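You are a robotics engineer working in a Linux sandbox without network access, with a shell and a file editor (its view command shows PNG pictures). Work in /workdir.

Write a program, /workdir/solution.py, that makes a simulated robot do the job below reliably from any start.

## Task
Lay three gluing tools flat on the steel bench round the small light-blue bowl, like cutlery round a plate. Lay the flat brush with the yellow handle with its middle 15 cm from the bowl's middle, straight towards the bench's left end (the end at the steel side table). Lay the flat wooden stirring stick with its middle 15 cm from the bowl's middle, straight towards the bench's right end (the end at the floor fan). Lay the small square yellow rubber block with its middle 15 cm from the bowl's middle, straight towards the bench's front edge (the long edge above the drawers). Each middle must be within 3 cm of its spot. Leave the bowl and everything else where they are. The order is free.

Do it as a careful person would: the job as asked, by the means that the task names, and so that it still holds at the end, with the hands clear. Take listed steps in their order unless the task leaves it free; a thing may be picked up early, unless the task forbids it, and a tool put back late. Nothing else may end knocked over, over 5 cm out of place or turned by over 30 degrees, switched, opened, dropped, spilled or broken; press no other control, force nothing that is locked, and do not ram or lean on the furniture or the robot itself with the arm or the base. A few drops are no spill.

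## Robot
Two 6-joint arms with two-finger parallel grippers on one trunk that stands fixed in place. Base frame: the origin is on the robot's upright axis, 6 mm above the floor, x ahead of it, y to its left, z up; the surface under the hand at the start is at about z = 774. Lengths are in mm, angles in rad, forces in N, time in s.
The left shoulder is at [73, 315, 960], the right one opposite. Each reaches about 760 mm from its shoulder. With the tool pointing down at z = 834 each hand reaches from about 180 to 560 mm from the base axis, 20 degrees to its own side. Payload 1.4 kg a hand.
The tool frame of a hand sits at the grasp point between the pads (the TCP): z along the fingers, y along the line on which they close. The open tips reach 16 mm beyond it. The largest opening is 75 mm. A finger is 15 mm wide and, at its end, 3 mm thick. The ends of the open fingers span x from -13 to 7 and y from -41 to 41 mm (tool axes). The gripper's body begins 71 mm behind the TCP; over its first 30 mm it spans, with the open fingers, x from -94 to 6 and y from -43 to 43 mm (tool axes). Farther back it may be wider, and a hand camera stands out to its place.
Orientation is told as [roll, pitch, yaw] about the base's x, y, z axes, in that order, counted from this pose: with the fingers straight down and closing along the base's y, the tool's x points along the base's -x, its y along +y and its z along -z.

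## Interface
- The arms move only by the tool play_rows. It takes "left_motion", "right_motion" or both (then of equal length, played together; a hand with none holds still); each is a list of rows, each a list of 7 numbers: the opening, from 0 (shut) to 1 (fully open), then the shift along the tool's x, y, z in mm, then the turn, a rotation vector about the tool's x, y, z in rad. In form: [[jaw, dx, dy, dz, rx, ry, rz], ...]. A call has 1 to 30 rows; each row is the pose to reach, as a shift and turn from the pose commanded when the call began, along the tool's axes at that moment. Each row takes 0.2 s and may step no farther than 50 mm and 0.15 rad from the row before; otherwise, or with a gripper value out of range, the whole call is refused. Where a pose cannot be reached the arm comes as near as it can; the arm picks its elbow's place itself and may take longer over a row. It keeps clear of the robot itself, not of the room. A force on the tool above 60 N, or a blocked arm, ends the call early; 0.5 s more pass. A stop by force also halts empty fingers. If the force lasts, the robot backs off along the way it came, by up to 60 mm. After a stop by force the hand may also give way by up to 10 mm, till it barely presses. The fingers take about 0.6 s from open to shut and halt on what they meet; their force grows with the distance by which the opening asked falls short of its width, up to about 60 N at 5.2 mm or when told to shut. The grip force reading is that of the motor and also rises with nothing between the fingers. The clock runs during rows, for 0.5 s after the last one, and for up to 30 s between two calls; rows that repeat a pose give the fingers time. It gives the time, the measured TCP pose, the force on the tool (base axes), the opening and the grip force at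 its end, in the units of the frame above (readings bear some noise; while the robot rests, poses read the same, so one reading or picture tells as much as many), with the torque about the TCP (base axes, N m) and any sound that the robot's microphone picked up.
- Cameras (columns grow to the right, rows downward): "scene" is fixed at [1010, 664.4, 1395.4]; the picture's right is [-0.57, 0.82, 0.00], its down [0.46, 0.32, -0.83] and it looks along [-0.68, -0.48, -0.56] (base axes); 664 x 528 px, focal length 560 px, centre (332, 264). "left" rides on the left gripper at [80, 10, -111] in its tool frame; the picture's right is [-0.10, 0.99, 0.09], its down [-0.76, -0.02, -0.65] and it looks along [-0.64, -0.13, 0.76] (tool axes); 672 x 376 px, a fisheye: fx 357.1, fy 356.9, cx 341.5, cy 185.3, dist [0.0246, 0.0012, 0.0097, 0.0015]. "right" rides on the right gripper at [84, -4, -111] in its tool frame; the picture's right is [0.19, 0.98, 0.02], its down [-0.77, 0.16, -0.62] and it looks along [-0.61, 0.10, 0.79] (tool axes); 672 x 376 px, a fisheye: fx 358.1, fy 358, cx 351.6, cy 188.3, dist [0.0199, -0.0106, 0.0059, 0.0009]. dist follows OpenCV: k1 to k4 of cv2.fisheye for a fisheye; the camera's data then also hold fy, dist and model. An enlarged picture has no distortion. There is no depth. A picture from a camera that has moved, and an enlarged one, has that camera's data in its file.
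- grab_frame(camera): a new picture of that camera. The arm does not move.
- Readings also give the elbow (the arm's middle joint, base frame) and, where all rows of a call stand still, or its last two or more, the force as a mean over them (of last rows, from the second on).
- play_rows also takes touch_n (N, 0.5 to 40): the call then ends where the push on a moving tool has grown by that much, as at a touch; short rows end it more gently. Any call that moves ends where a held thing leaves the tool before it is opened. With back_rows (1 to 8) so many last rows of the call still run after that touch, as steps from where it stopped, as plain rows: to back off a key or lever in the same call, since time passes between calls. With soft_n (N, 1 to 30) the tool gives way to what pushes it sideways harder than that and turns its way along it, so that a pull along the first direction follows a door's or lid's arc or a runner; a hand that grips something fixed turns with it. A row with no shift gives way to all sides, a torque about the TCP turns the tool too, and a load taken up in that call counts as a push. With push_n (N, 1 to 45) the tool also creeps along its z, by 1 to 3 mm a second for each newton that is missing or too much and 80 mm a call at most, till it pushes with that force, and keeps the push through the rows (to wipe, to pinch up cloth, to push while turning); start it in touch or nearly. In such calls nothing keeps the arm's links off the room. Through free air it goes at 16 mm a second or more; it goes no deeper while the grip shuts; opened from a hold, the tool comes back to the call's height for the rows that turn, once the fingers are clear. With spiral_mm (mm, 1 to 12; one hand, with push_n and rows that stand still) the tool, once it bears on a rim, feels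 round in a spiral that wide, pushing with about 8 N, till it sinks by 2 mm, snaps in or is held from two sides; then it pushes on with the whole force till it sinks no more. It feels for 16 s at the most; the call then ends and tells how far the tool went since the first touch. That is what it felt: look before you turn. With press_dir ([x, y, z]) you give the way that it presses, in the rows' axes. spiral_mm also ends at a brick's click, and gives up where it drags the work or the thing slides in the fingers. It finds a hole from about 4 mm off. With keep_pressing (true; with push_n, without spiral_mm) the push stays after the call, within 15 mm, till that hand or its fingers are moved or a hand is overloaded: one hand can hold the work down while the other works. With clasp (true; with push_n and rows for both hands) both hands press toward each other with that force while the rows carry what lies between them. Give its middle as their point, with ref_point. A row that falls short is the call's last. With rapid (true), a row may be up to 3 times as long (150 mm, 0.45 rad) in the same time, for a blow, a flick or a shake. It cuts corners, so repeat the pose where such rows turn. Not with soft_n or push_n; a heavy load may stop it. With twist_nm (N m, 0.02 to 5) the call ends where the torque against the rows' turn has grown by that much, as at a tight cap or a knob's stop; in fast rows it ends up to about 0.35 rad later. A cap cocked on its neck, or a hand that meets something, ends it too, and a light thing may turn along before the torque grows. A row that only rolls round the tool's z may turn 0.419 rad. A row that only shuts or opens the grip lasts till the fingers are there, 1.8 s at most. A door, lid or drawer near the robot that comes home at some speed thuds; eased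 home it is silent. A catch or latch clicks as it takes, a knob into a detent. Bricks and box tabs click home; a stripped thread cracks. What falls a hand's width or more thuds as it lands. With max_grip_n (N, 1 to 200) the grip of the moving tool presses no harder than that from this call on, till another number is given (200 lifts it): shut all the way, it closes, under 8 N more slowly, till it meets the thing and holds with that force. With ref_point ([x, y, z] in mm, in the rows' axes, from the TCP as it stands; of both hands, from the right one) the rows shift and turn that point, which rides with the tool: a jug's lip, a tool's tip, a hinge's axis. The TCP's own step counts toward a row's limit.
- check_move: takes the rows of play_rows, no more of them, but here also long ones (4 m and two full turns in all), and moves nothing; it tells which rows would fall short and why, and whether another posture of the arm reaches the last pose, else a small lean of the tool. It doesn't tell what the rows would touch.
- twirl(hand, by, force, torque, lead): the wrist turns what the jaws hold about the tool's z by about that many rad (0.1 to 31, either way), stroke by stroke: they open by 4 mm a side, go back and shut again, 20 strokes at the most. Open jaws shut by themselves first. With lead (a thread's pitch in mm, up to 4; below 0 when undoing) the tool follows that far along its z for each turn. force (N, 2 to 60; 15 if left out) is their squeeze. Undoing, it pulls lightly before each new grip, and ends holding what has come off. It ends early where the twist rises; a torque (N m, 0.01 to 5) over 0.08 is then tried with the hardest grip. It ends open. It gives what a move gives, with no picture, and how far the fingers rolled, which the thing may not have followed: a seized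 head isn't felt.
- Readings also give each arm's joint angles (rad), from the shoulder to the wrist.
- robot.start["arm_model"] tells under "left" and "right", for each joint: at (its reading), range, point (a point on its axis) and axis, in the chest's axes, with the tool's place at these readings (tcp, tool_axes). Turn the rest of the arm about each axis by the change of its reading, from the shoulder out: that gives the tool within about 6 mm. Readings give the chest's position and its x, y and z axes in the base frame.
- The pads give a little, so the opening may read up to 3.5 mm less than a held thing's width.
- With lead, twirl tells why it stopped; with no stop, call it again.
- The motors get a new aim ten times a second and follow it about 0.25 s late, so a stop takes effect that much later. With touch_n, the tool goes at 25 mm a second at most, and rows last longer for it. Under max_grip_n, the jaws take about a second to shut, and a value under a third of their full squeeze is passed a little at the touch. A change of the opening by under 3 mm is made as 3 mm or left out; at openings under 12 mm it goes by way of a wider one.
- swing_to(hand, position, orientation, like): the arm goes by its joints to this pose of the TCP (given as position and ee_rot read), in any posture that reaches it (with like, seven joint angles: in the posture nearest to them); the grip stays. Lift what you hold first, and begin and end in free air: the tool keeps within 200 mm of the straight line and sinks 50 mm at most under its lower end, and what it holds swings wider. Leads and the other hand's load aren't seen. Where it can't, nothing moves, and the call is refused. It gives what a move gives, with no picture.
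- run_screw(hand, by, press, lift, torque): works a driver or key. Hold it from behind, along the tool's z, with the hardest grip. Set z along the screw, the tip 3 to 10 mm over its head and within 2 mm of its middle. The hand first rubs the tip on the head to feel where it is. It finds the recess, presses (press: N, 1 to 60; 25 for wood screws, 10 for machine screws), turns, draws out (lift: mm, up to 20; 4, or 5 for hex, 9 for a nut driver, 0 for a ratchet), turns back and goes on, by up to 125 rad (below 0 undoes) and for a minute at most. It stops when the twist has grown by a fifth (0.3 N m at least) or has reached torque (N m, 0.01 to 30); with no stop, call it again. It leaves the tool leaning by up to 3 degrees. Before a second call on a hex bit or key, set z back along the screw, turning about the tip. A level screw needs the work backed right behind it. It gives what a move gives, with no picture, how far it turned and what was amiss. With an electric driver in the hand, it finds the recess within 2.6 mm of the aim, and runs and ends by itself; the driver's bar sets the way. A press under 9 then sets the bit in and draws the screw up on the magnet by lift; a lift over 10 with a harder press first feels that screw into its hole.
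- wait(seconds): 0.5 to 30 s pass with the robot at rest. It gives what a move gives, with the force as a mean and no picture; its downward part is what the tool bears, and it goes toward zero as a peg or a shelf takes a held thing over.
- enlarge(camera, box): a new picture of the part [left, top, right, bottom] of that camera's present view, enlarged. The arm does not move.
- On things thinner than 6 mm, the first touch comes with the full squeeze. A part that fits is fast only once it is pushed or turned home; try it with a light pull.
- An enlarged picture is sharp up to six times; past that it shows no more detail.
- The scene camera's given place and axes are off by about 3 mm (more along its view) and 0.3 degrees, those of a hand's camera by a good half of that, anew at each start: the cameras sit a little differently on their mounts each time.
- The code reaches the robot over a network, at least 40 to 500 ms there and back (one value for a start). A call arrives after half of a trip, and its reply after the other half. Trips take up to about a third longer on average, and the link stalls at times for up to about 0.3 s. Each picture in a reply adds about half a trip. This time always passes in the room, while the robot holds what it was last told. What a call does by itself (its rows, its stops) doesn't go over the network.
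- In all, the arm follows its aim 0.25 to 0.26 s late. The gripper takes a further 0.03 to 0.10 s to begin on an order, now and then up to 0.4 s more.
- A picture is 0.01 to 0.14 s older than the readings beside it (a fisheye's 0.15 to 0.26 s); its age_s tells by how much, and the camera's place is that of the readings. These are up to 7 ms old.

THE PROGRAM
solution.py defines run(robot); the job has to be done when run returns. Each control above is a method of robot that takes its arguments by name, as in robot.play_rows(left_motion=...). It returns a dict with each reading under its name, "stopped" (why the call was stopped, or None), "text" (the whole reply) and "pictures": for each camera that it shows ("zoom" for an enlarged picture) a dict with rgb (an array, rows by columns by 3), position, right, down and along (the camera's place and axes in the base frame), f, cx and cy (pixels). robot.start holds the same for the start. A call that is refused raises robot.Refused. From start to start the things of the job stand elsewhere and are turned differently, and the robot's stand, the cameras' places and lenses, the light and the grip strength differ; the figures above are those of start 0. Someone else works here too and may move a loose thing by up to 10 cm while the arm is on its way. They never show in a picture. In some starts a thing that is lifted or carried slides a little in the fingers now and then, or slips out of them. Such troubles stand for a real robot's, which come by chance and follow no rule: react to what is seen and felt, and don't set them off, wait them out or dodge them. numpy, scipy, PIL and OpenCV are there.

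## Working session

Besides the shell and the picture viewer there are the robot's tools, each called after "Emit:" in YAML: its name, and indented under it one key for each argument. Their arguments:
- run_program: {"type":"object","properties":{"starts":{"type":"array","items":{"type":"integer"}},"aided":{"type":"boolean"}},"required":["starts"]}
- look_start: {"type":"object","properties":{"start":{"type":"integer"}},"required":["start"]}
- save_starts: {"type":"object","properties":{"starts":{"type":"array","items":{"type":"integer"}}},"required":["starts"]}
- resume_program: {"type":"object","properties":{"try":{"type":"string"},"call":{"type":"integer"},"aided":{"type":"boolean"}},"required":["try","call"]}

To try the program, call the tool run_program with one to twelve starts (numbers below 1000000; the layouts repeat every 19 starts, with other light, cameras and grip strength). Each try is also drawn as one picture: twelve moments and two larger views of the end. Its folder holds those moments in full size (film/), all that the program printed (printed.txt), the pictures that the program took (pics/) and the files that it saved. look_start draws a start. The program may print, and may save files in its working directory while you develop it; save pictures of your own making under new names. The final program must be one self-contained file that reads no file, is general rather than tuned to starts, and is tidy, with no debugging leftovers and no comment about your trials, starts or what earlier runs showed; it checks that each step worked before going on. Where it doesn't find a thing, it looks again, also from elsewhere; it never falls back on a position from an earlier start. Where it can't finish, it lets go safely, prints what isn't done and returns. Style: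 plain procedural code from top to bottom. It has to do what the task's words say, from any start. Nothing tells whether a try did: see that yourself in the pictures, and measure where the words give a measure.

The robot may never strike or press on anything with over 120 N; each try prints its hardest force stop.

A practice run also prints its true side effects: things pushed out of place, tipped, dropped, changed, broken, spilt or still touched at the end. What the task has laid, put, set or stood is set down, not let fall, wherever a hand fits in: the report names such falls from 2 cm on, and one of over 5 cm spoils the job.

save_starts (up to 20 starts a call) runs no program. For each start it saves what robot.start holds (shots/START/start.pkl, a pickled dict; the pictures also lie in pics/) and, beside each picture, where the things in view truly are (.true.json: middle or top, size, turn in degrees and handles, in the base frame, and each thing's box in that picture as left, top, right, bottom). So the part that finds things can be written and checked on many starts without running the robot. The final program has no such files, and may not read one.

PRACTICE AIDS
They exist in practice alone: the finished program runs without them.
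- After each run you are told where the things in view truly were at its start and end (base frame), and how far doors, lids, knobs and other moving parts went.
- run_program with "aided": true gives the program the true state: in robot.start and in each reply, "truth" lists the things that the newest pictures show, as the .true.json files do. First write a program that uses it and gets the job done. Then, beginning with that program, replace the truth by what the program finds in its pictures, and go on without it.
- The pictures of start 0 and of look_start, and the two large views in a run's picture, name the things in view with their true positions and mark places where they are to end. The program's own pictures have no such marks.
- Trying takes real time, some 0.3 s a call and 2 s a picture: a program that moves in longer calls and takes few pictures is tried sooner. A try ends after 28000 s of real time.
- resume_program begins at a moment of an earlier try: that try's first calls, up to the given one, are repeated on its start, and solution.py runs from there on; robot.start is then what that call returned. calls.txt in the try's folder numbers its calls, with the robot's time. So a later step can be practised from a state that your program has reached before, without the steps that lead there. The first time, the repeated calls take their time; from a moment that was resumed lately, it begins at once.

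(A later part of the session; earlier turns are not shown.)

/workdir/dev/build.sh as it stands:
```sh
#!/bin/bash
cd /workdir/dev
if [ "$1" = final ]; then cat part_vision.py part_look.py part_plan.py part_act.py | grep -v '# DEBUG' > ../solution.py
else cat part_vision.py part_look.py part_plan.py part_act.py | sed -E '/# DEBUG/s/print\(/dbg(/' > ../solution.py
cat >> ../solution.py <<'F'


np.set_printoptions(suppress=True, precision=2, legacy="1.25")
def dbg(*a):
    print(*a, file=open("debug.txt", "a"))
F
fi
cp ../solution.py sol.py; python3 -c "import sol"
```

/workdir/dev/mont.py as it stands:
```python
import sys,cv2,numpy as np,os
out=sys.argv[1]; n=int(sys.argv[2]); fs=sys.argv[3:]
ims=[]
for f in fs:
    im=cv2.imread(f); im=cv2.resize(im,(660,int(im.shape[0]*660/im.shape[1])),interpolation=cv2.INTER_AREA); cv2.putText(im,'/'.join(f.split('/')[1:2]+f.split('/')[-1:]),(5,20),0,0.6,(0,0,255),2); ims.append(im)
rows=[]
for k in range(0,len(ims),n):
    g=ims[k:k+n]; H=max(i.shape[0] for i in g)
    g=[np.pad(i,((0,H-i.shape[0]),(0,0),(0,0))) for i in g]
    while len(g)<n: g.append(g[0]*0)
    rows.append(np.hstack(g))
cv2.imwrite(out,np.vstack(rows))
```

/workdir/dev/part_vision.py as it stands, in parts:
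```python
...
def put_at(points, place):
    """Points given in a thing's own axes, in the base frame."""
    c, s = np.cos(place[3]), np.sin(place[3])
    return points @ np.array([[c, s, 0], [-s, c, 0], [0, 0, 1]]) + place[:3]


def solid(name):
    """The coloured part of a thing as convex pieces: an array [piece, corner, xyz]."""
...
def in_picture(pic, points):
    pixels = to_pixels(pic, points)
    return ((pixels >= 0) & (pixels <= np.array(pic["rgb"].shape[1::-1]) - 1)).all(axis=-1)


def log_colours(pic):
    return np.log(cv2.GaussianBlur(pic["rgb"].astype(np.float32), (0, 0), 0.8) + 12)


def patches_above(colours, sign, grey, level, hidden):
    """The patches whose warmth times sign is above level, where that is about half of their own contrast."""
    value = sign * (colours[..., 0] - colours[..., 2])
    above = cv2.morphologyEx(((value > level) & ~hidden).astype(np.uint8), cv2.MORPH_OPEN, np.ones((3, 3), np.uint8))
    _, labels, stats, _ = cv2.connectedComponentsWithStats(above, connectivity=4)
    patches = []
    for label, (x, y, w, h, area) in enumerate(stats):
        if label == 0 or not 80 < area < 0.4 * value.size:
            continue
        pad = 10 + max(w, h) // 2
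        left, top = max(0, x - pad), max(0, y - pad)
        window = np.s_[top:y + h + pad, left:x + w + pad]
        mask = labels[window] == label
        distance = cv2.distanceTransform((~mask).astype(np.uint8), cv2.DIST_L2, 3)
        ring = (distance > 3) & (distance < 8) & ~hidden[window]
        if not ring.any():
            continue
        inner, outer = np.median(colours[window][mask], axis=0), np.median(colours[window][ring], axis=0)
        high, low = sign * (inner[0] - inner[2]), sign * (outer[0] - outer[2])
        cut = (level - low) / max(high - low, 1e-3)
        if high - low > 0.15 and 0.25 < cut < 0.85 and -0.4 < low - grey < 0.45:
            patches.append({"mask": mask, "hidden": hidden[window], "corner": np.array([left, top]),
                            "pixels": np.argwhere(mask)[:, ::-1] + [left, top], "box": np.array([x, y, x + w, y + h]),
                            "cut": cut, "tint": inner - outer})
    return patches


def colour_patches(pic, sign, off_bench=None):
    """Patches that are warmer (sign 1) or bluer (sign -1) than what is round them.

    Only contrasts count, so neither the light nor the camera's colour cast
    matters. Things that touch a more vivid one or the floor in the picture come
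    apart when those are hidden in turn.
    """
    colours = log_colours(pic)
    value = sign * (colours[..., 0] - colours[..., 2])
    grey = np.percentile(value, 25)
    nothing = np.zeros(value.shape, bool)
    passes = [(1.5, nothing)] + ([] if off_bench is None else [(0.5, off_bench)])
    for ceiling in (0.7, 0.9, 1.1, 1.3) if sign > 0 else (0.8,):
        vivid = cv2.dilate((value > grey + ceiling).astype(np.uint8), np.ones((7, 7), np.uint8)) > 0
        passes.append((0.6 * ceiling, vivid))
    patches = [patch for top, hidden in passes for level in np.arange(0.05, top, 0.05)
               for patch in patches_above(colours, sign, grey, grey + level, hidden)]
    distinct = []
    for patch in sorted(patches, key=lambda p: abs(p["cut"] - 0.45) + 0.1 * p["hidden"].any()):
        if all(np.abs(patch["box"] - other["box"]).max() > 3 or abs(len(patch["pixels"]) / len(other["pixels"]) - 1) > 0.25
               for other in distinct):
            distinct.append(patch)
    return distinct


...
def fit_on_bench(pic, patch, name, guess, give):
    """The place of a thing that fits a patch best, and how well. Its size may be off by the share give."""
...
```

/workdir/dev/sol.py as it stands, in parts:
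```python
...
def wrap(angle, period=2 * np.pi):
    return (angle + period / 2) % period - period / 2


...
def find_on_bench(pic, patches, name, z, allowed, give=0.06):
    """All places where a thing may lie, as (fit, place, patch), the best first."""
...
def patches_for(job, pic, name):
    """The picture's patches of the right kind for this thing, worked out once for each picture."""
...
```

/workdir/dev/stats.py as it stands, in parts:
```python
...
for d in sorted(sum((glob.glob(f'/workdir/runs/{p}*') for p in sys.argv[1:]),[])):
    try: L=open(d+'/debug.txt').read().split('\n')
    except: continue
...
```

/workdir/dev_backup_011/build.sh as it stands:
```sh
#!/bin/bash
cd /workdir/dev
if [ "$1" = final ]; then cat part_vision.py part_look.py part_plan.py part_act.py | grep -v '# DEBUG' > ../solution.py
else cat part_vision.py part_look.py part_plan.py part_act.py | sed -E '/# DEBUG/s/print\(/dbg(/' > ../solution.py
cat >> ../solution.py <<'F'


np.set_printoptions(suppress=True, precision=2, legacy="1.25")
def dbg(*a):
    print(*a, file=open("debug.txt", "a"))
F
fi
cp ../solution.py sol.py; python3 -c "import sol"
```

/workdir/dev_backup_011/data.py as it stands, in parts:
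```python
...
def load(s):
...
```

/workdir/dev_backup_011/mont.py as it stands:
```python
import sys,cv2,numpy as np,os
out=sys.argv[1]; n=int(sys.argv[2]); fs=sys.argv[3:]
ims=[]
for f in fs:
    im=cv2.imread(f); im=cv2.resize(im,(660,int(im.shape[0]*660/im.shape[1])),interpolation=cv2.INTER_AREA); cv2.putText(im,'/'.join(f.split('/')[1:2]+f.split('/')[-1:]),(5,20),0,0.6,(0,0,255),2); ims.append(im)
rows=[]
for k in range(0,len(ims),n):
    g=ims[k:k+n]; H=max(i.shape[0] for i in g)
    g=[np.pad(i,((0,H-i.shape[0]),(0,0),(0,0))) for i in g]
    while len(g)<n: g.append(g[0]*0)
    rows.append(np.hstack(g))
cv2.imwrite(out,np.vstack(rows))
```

View /workdir/dev/m_brush.png

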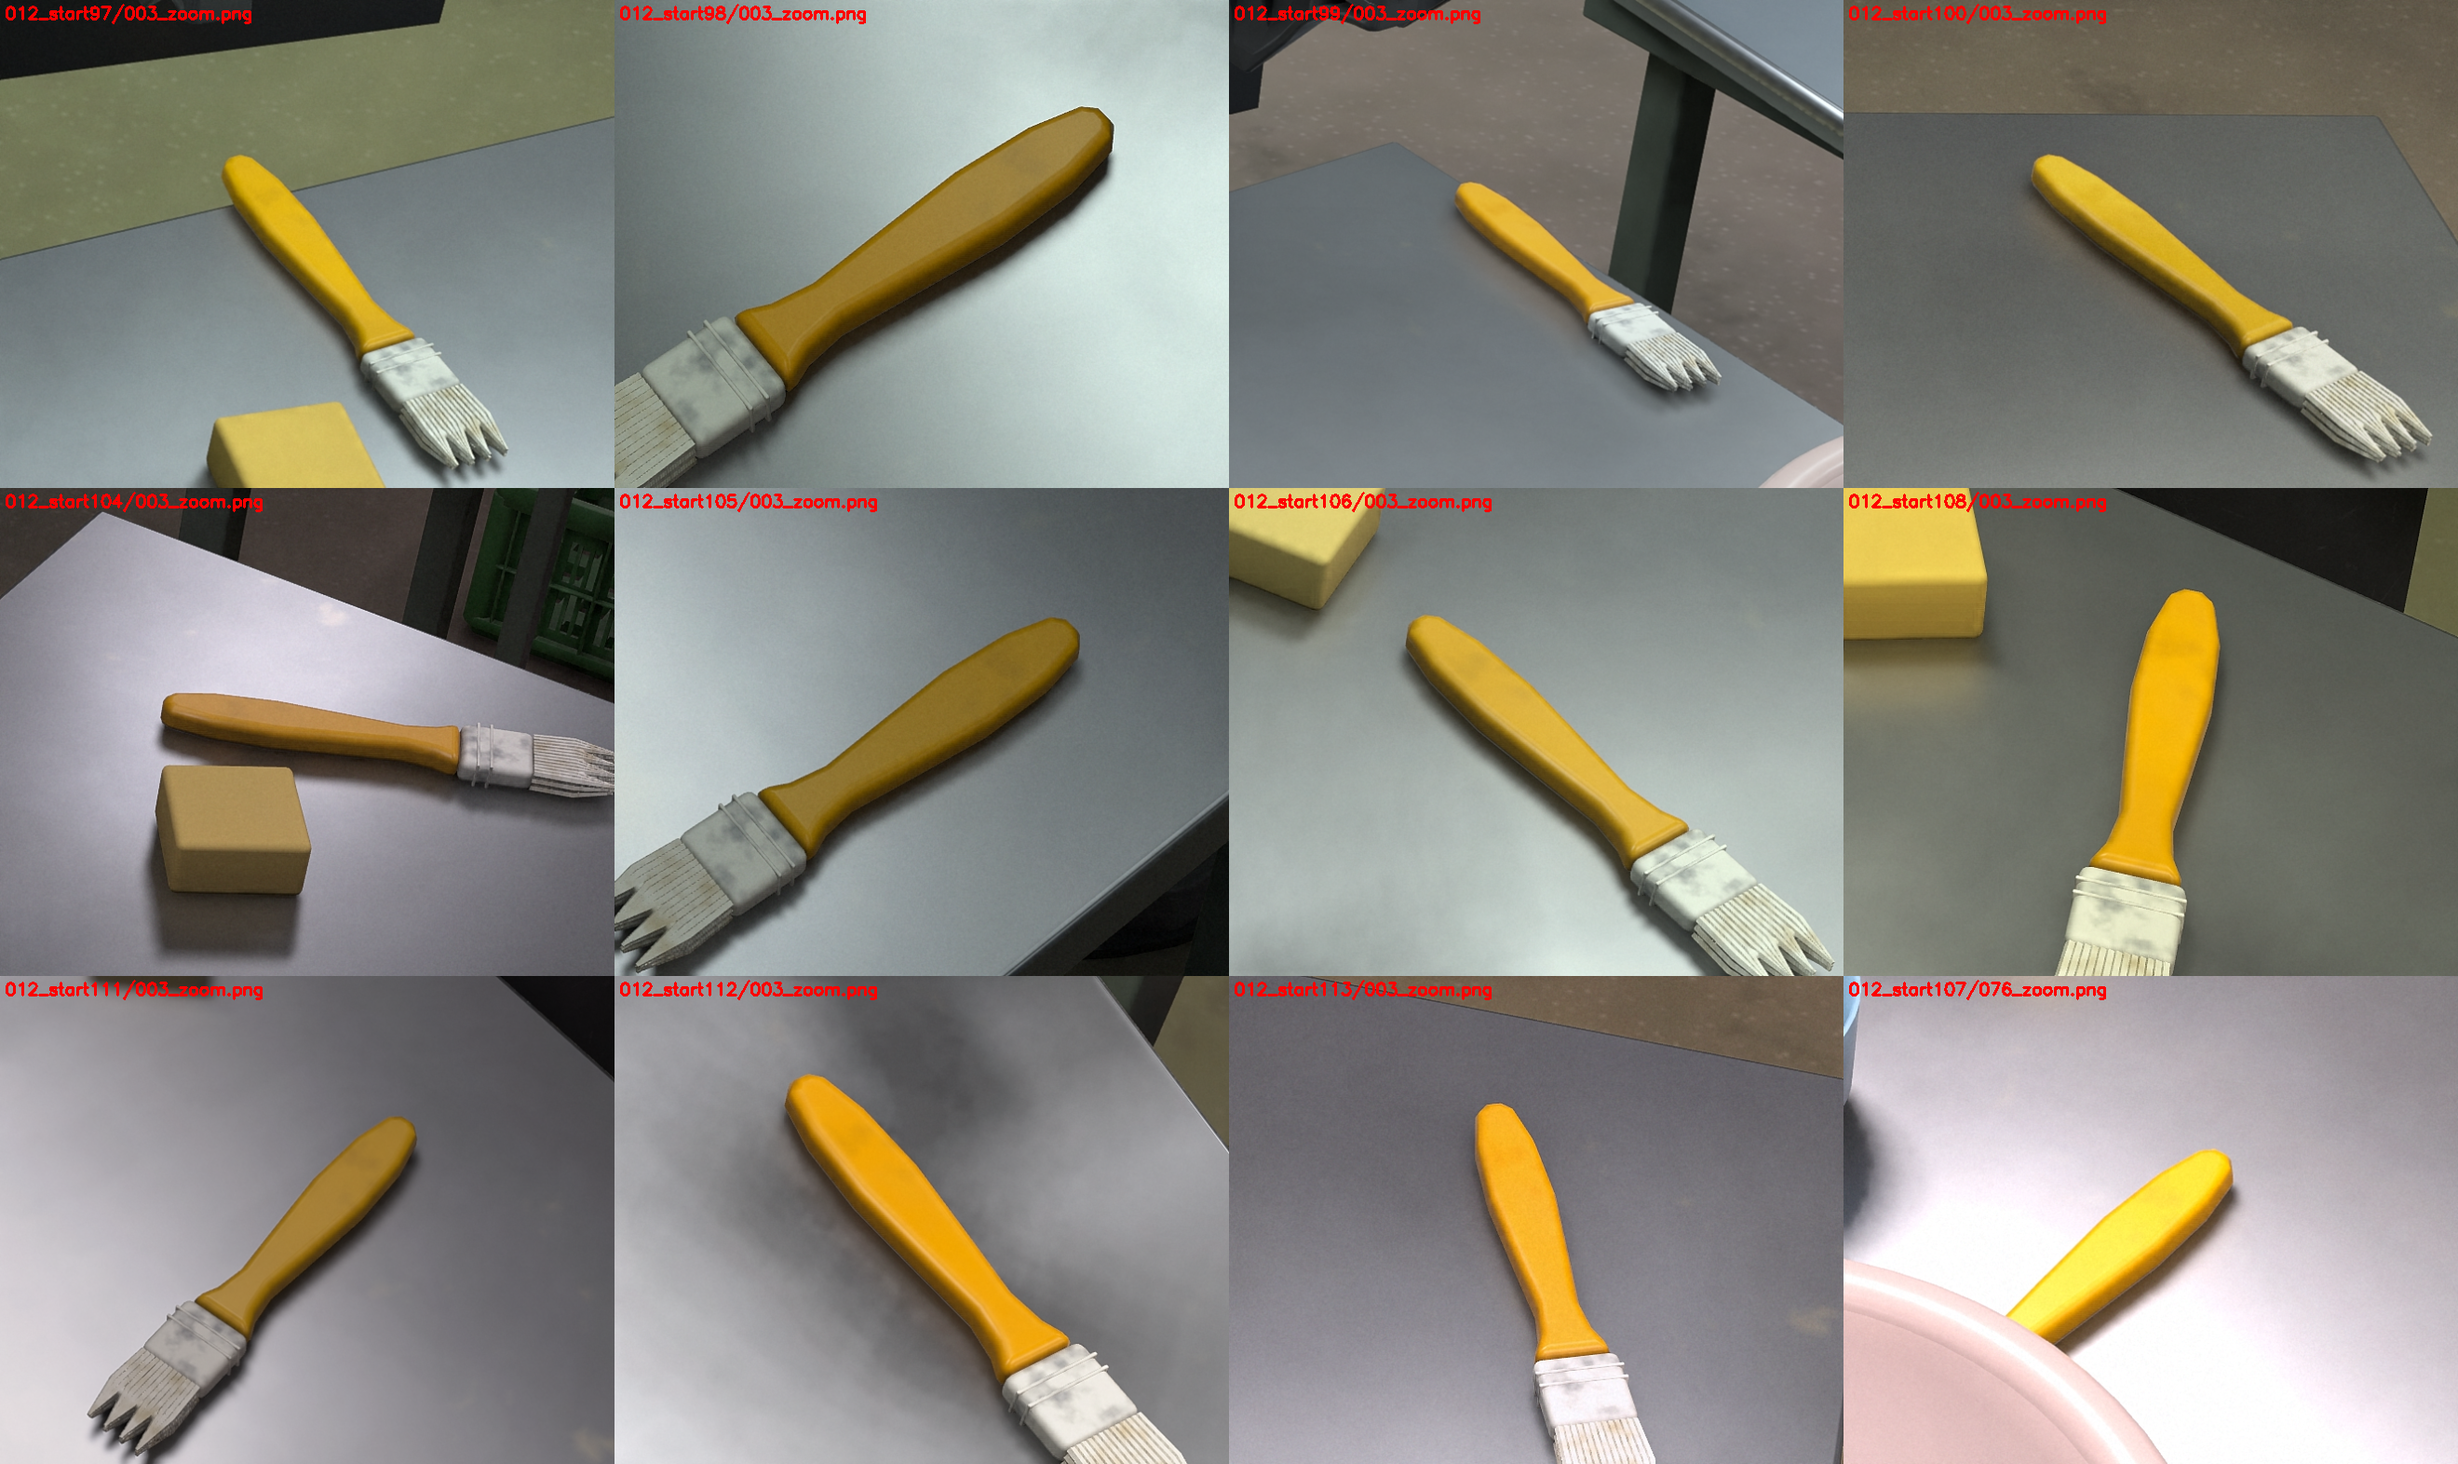

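```bash
cd /workdir/dev; cat > rp.py <<'E'
import json,cv2,numpy as np
def pic(path):
    d=json.load(open(path.replace('.png','.json')))
    d={k:(np.array(v) if isinstance(v,list) else v) for k,v in d.items()}
    d['rgb']=cv2.imread(path)[...,::-1].copy()
    return d
def half(zoom):
    return {**zoom, "rgb": cv2.resize(zoom["rgb"], None, fx=0.5, fy=0.5, interpolation=cv2.INTER_AREA),
            **{key: zoom[key] / 2 for key in ("f", "fy", "cx", "cy") if key in zoom}}
E
cat > tflip.py <<'E'
import glob,re
from rp import *
import sol
from sol import *
sol.dbg=lambda *a:None
from multiprocessing import Pool
def one(f):
    d=f.split('/pics')[0]
    m=re.search(r"edge (\S+) (\S+)",open(d+'/debug.txt').read())
    job={'z':780,'back':np.radians(float(m[1])),'edge':float(m[2]),'places':{}}
    p=half(pic(f)); P=patches_for(job,p,'brush')
    a=find_on_bench(p,P,'brush',780,lambda g:True)
    if not a or a[0][0]<0.65: return None
    b=find_on_bench(p,P,'brush',780,lambda g:abs(wrap(g[3]-a[0][1][3]))>1.6)
    return f"{f[14:]} {a[0][0]:.3f} yaw {np.degrees(wrap(a[0][1][3]-job['back'])):.0f}  flipped {b[0][0]:.3f}"
with Pool(8) as P:
    for r in P.map(one,sorted(glob.glob('/workdir/runs/01[12]*/pics/*zoom.png'))):
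        if r: print(r)
E
nproc; time python3 tflip.py
```

```text
2
011_start1/pics/003_zoom.png 0.933 yaw 18  flipped 0.842
011_start1/pics/090_zoom.png 0.944 yaw -2  flipped 0.802
011_start14/pics/002_zoom.png 0.693 yaw 7  flipped 0.557
011_start14/pics/003_zoom.png 0.945 yaw 11  flipped 0.794
011_start14/pics/087_zoom.png 0.933 yaw 1  flipped 0.776
011_start15/pics/003_zoom.png 0.946 yaw 23  flipped 0.770
011_start15/pics/069_zoom.png 0.943 yaw 19  flipped 0.780
011_start15/pics/105_zoom.png 0.939 yaw 3  flipped 0.799
011_start6/pics/002_zoom.png 0.722 yaw -6  flipped 0.605
011_start6/pics/003_zoom.png 0.960 yaw -5  flipped 0.847
011_start6/pics/040_zoom.png 0.965 yaw -6  flipped 0.852
011_start6/pics/084_zoom.png 0.959 yaw -2  flipped 0.844
011_start7/pics/002_zoom.png 0.875 yaw 27  flipped 0.748
011_start7/pics/003_zoom.png 0.951 yaw 26  flipped 0.827
011_start7/pics/073_zoom.png 0.958 yaw 1  flipped 0.808
011_start8/pics/003_zoom.png 0.960 yaw -1  flipped 0.769
011_start8/pics/073_zoom.png 0.963 yaw -1  flipped 0.785
012_start100/pics/003_zoom.png 0.931 yaw 28  flipped 0.808
012_start100/pics/075_zoom.png 0.911 yaw -2  flipped 0.753
012_start104/pics/002_zoom.png 0.924 yaw 24  flipped 0.839
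012_start104/pics/003_zoom.png 0.927 yaw 24  flipped 0.841
012_start104/pics/091_zoom.png 0.968 yaw 1  flipped 0.832
012_start105/pics/003_zoom.png 0.941 yaw -2  flipped 0.782
012_start105/pics/079_zoom.png 0.918 yaw 1  flipped 0.795
012_start106/pics/002_zoom.png 0.733 yaw 9  flipped 0.568
012_start106/pics/003_zoom.png 0.953 yaw 9  flipped 0.803
012_start106/pics/077_zoom.png 0.960 yaw 1  flipped 0.794
012_start107/pics/003_zoom.png 0.926 yaw 3  flipped 0.777
012_start107/pics/076_zoom.png 0.720 yaw -179  flipped 0.700
012_start107/pics/077_zoom.png 0.720 yaw -179  flipped 0.702
012_start107/pics/081_zoom.png 0.723 yaw -179  flipped 0.702
012_start108/pics/003_zoom.png 0.895 yaw 20  flipped 0.732
012_start108/pics/080_zoom.png 0.937 yaw 0  flipped 0.771
012_start111/pics/003_zoom.png 0.908 yaw 14  flipped 0.774
012_start111/pics/083_zoom.png 0.928 yaw -0  flipped 0.796
012_start112/pics/003_zoom.png 0.942 yaw 7  flipped 0.784
012_start112/pics/078_zoom.png 0.949 yaw -3  flipped 0.774
012_start113/pics/003_zoom.png 0.911 yaw 25  flipped 0.752
012_start113/pics/101_zoom.png 0.889 yaw 33  flipped 0.743
012_start113/pics/137_zoom.png 0.921 yaw -0  flipped 0.760
012_start97/pics/002_zoom.png 0.666 yaw 3  flipped 0.562
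012_start97/pics/003_zoom.png 0.896 yaw 3  flipped 0.769
012_start97/pics/004_zoom.png 0.662 yaw 175  flipped 0.657
012_start97/pics/071_zoom.png 0.924 yaw 2  flipped 0.780
012_start98/pics/003_zoom.png 0.932 yaw 21  flipped 0.797
012_start98/pics/070_zoom.png 0.978 yaw 0  flipped 0.813
012_start99/pics/003_zoom.png 0.866 yaw -8  flipped 0.768
012_start99/pics/079_zoom.png 0.921 yaw 3  flipped 0.791
012_start99/pics/114_zoom.png 0.913 yaw 5  flipped 0.789
real	0m17.514s
user	0m32.991s
sys	0m0.609s
```

```bash
cd /workdir; grep -H "match block" runs/*/debug.txt | awk '{ if ($4<0.93) print }' | cut -c1-160; cat dev/tvis2.py; python3 dev/mont.py /workdir/dev/m_block.png 3 runs/012_start107/pics/002_zoom.png $(ls runs/012_start104/pics/*zoom.png | sed -n '4,5p') $(ls runs/012_start107/pics/*right.png | sed -n '2p;6p') $(ls runs/012_start107/pics/*left.png | sed -n '11p')
```

```text
runs/012_start104/debug.txt:   match block 0.891 [407.29 506.69 786.92   1.05] [ 0.17  0.03 -0.44] 0.912
runs/012_start104/debug.txt:   match block 0.592 [221.5  947.23 786.92   0.69] [-0.77 -0.93 -1.1 ] 0.612
runs/012_start104/debug.txt:   match block 0.893 [407.01 506.88 786.92   1.04] [ 0.17  0.03 -0.45] 0.916
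runs/012_start104/debug.txt:   match block 0.596 [220.92 946.74 786.92   0.72] [-0.84 -1.01 -1.18] 0.617
runs/012_start104/debug.txt:   match block 0.908 [406.65 506.78 786.92   1.02] [ 0.19  0.05 -0.41] 0.912
runs/012_start104/debug.txt:   match block 0.595 [221.05 947.85 786.92   0.72] [-0.82 -1.   -1.16] 0.615
runs/012_start107/debug.txt:   match block 0.854 [347.78 119.27 780.     0.93] [ 0.35  0.18 -0.17] 0.854
from data import *
from part_vision import *
import sys,time
from multiprocessing import Pool
cv2.setNumThreads(1)
BOWL={7:[None],8:[757.2,26.5]}
def one(s):
    d,T=load(s); pic=d['pictures']['scene']; z=T['bench']['foot_top_z'][1]; t0=time.time()
    if 'bowl' not in T and s%19 not in (7,8): T['bowl']=load(s%19)[1]['bowl']
    if s%19==8: T['bowl']={'centre':[757.2,26.5,0]}
    a=np.radians(T['bench']['yaw']+90); d0=np.array(T['bench']['centre'])@heading(a)-535
    px=np.dstack(np.meshgrid(np.arange(664),np.arange(528)))
    off=to_plane(pic,px,z)@heading(a)<d0+20
    P={1:colour_patches(pic,1,off),-1:colour_patches(pic,-1)}; out=[]
    for n in ('bowl',)+TOOLS:
        F=find_on_bench(pic,P[-1 if n=='bowl' else 1],n,z,lambda g:np.hypot(*g[:2])<1100)
        for i,(f,p,pa) in enumerate(F):
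            if f<0.6: continue
            r,g,b=pa['tint']; x=0;y=0
            if n=='bowl': p2,x=fit_rim(pic,p); y=np.linalg.norm(p2[:2]-p[:2]); p=p2
            if n=='block': x=f-fit_on_bench(pic,pa,'cap',p,0.5)[1]
            e=np.linalg.norm(p[:2]-T[n]['centre'][:2]) if n in T else (0 if i==0 else 99)
            if n!='bowl': y=np.degrees(wrap(p[3]-np.radians(T[n]['yaw']),SYMMETRY[n]))
            out.append((n,s,[f,e,r-b,(g-b)/(r-b),x,y,p[:3]@heading(a)-d0,time.time()-t0]))
    return out
if __name__=='__main__':
    SS=[int(a) for a in sys.argv[1:]] or starts()
    R=sum(Pool(2).map(one,SS),[])
    np.set_printoptions(suppress=True,precision=2,linewidth=150)
    for n in ('bowl',)+TOOLS:
        G=[r for r in R if r[0]==n and r[2][1]<28]; B=[r for r in R if r[0]==n and r[2][1]>=28]
        A=np.array([r[2] for r in G]); S=[r[1] for r in G]
        print(n,'missing',set(SS)-set(S)); print(' min',A.min(0),[S[i] for i in A.argmin(0)]); print(' med',np.median(A,0)); print(' max',A.max(0),[S[i] for i in A.argmax(0)])
        for r in sorted(B,key=lambda r:-r[2][0]-(r[2][4]*3 if n=='block' else r[2][4]*.3))[:7]: print('    false',r[1],np.array(r[2]))
```

View /workdir/dev/m_block.png

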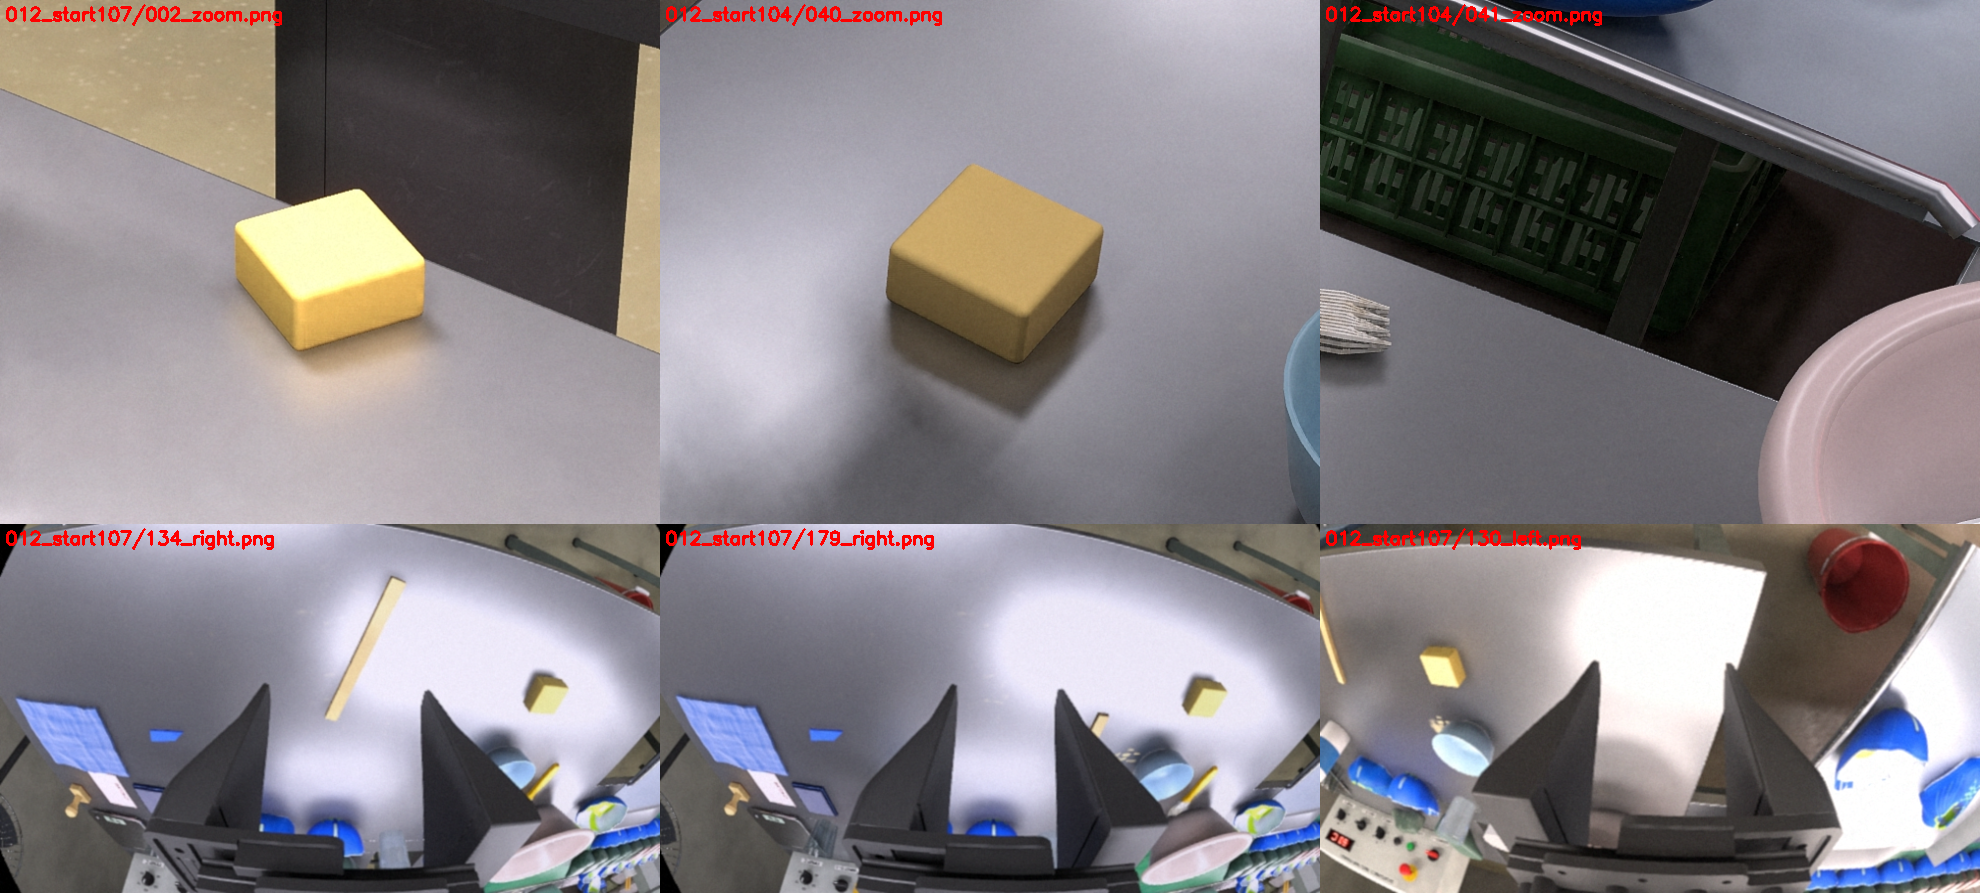

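```bash
cd /workdir/dev; python3 - <<'E'
def sub(fn, a, b):
    s = open(fn).read()
    assert s.count(a) == 1, (fn, a, s.count(a))
    open(fn, "w").write(s.replace(a, b))
import shutil; shutil.copy('sol.py','sol_old.py')
sub("part_vision.py", '''def patches_above(colours, sign, grey, level, hidden):
    """The patches whose warmth times sign is above level, where that is about half of their own contrast."""
    value = sign * (colours[..., 0] - colours[..., 2])
''', '''def patches_above(colours, value, level, hidden):
    """The patches whose value is above level, where that is about half of their own contrast."""
''')
sub("part_vision.py", '''        high, low = sign * (inner[0] - inner[2]), sign * (outer[0] - outer[2])
''', '''        high, low = np.median(value[window][mask]), np.median(value[window][ring])
''')
sub("part_vision.py", "-0.4 < low - grey < 0.45", "-0.4 < low < 0.45")
sub("part_vision.py", '''    apart when those are hidden in turn.
    """
    colours = log_colours(pic)
    value = sign * (colours[..., 0] - colours[..., 2])
    grey = np.percentile(value, 25)
    nothing = np.zeros(value.shape, bool)
    passes = [(1.5, nothing)] + ([] if off_bench is None else [(0.5, off_bench)])
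    for ceiling in (0.7, 0.9, 1.1, 1.3) if sign > 0 else (0.8,):
        vivid = cv2.dilate((value > grey + ceiling).astype(np.uint8), np.ones((7, 7), np.uint8)) > 0
        passes.append((0.6 * ceiling, vivid))
    patches = [patch for top, hidden in passes for level in np.arange(0.05, top, 0.05)
               for patch in patches_above(colours, sign, grey, grey + level, hidden)]
''', '''    apart when those are hidden in turn, and yellow things part from their dull
    mirror images by the plain difference of green and blue.
    """
    colours = log_colours(pic)
    warmth = sign * (colours[..., 0] - colours[..., 2])
    warmth -= np.percentile(warmth, 25)
    nothing = np.zeros(warmth.shape, bool)
    passes = [(warmth, 1.5, nothing)]
    if off_bench is not None:
        passes.append((warmth, 0.5, off_bench))
    if sign > 0:
        yellow = (np.exp(colours[..., 1]) - np.exp(colours[..., 2])) / 100
        passes.append((yellow - np.percentile(yellow, 25), 1.2, nothing))
    for ceiling in (0.7, 0.9, 1.1, 1.3) if sign > 0 else (0.8,):
        vivid = cv2.dilate((warmth > ceiling).astype(np.uint8), np.ones((7, 7), np.uint8)) > 0
        passes.append((warmth, 0.6 * ceiling, vivid))
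    patches = [patch for value, top, hidden in passes for level in np.arange(0.05, top, 0.05)
               for patch in patches_above(colours, value, level, hidden)]
''')
E
./build.sh
cat > tzoom.py <<'E'
import glob,re,sys,time
from rp import *
import sol,sol_old
sol.dbg=sol_old.dbg=lambda *a:None
from multiprocessing import Pool
cv2.setNumThreads(1)
def one(f):
    d=f.split('/pics')[0]
    m=re.search(r"edge (\S+) (\S+)",open(d+'/debug.txt').read())
    job={'z':780,'back':np.radians(float(m[1])),'edge':float(m[2]),'places':{}}
    out=[]
    for n in sol.TOOLS:
        r=[]
        for S in (sol_old,sol):
            p=half(pic(f)); P=S.patches_for(job,p,n)
            a=S.find_on_bench(p,P,n,780,lambda g:True)
            a=[x for x in a if S.in_picture(p,S.put_at(S.solid(n),x[1])).all()]
            r.append((a[0][0],S.fit_on_bench(p,a[0][2],'cap',a[0][1],0.5)[1] if n=='block' else 0,a[0][1]) if a else (0,0,np.zeros(4)))
        if max(r[0][0],r[1][0])>0.7: out.append(f"{n} {r[0][0]:.3f} {r[1][0]:.3f} cap {r[0][1]:.3f} {r[1][1]:.3f} d {np.linalg.norm((r[0][2]-r[1][2])[:2]):.1f} {f[14:]}")
    return out
with Pool(2) as P:
    for r in sorted(sum(P.map(one,sorted(glob.glob('/workdir/runs/01[12]*/pics/*zoom.png'))),[])):
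        if float(r.split()[1])<0.945 or float(r.split()[2])<0.945: print(r)
E
time python3 tzoom.py
```

```text
block 0.801 0.801 cap 0.759 0.759 d 0.0 011_start1/pics/003_zoom.png
block 0.854 0.908 cap 0.854 0.856 d 4.5 012_start107/pics/002_zoom.png
block 0.888 0.972 cap 0.913 0.848 d 5.8 012_start104/pics/040_zoom.png
block 0.891 0.972 cap 0.915 0.849 d 5.6 012_start104/pics/046_zoom.png
block 0.906 0.970 cap 0.912 0.850 d 4.9 012_start104/pics/050_zoom.png
block 0.934 0.954 cap 0.879 0.836 d 3.6 012_start105/pics/044_zoom.png
block 0.942 0.950 cap 0.877 0.836 d 2.1 012_start112/pics/002_zoom.png
block 0.944 0.952 cap 0.830 0.836 d 2.3 012_start99/pics/002_zoom.png
block 0.944 0.961 cap 0.881 0.868 d 2.5 012_start112/pics/111_zoom.png
block 0.944 0.967 cap 0.859 0.834 d 2.5 012_start107/pics/042_zoom.png
block 0.959 0.934 cap 0.851 0.883 d 1.7 012_start97/pics/038_zoom.png
brush 0.720 0.732 cap 0.000 0.000 d 2.2 012_start107/pics/076_zoom.png
brush 0.720 0.734 cap 0.000 0.000 d 1.2 012_start107/pics/077_zoom.png
brush 0.723 0.736 cap 0.000 0.000 d 75.1 012_start107/pics/081_zoom.png
brush 0.866 0.866 cap 0.000 0.000 d 0.0 012_start99/pics/003_zoom.png
brush 0.889 0.889 cap 0.000 0.000 d 0.0 012_start113/pics/101_zoom.png
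brush 0.895 0.895 cap 0.000 0.000 d 0.0 012_start108/pics/003_zoom.png
brush 0.896 0.867 cap 0.000 0.000 d 0.9 012_start97/pics/003_zoom.png
brush 0.908 0.918 cap 0.000 0.000 d 4.0 012_start111/pics/003_zoom.png
brush 0.911 0.890 cap 0.000 0.000 d 1.3 012_start113/pics/003_zoom.png
brush 0.911 0.908 cap 0.000 0.000 d 1.0 012_start100/pics/075_zoom.png
brush 0.913 0.906 cap 0.000 0.000 d 1.1 012_start99/pics/114_zoom.png
brush 0.918 0.914 cap 0.000 0.000 d 0.6 012_start105/pics/079_zoom.png
brush 0.921 0.916 cap 0.000 0.000 d 1.4 012_start113/pics/137_zoom.png
brush 0.921 0.921 cap 0.000 0.000 d 0.0 012_start99/pics/079_zoom.png
brush 0.924 0.937 cap 0.000 0.000 d 0.9 012_start104/pics/002_zoom.png
brush 0.924 0.944 cap 0.000 0.000 d 1.1 012_start97/pics/071_zoom.png
brush 0.926 0.931 cap 0.000 0.000 d 1.5 012_start107/pics/003_zoom.png
brush 0.927 0.935 cap 0.000 0.000 d 0.3 012_start104/pics/003_zoom.png
brush 0.928 0.912 cap 0.000 0.000 d 0.4 012_start111/pics/083_zoom.png
brush 0.931 0.933 cap 0.000 0.000 d 0.9 012_start100/pics/003_zoom.png
brush 0.932 0.919 cap 0.000 0.000 d 0.6 012_start98/pics/003_zoom.png
brush 0.933 0.927 cap 0.000 0.000 d 2.0 011_start14/pics/087_zoom.png
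brush 0.933 0.933 cap 0.000 0.000 d 0.0 011_start1/pics/003_zoom.png
brush 0.937 0.939 cap 0.000 0.000 d 0.4 012_start108/pics/080_zoom.png
brush 0.939 0.939 cap 0.000 0.000 d 1.3 011_start15/pics/105_zoom.png
brush 0.941 0.941 cap 0.000 0.000 d 0.0 012_start105/pics/003_zoom.png
brush 0.942 0.953 cap 0.000 0.000 d 0.4 012_start112/pics/003_zoom.png
brush 0.943 0.944 cap 0.000 0.000 d 1.6 011_start15/pics/069_zoom.png
brush 0.944 0.886 cap 0.000 0.000 d 2.4 011_start1/pics/090_zoom.png
brush 0.968 0.929 cap 0.000 0.000 d 0.5 012_start104/pics/091_zoom.png
brush 0.978 0.927 cap 0.000 0.000 d 1.2 012_start98/pics/070_zoom.png
stick 0.904 0.918 cap 0.000 0.000 d 2.2 012_start97/pics/108_zoom.png
stick 0.924 0.930 cap 0.000 0.000 d 0.3 012_start106/pics/113_zoom.png
stick 0.937 0.937 cap 0.000 0.000 d 0.0 012_start104/pics/004_zoom.png
stick 0.944 0.944 cap 0.000 0.000 d 0.0 011_start7/pics/004_zoom.png
stick 0.966 0.942 cap 0.000 0.000 d 1.1 011_start7/pics/109_zoom.png
stick 0.980 0.929 cap 0.000 0.000 d 1.5 011_start6/pics/142_zoom.png
stick 0.989 0.932 cap 0.000 0.000 d 0.9 012_start111/pics/004_zoom.png
real	1m27.482s
user	2m49.340s
sys	0m0.891s
```

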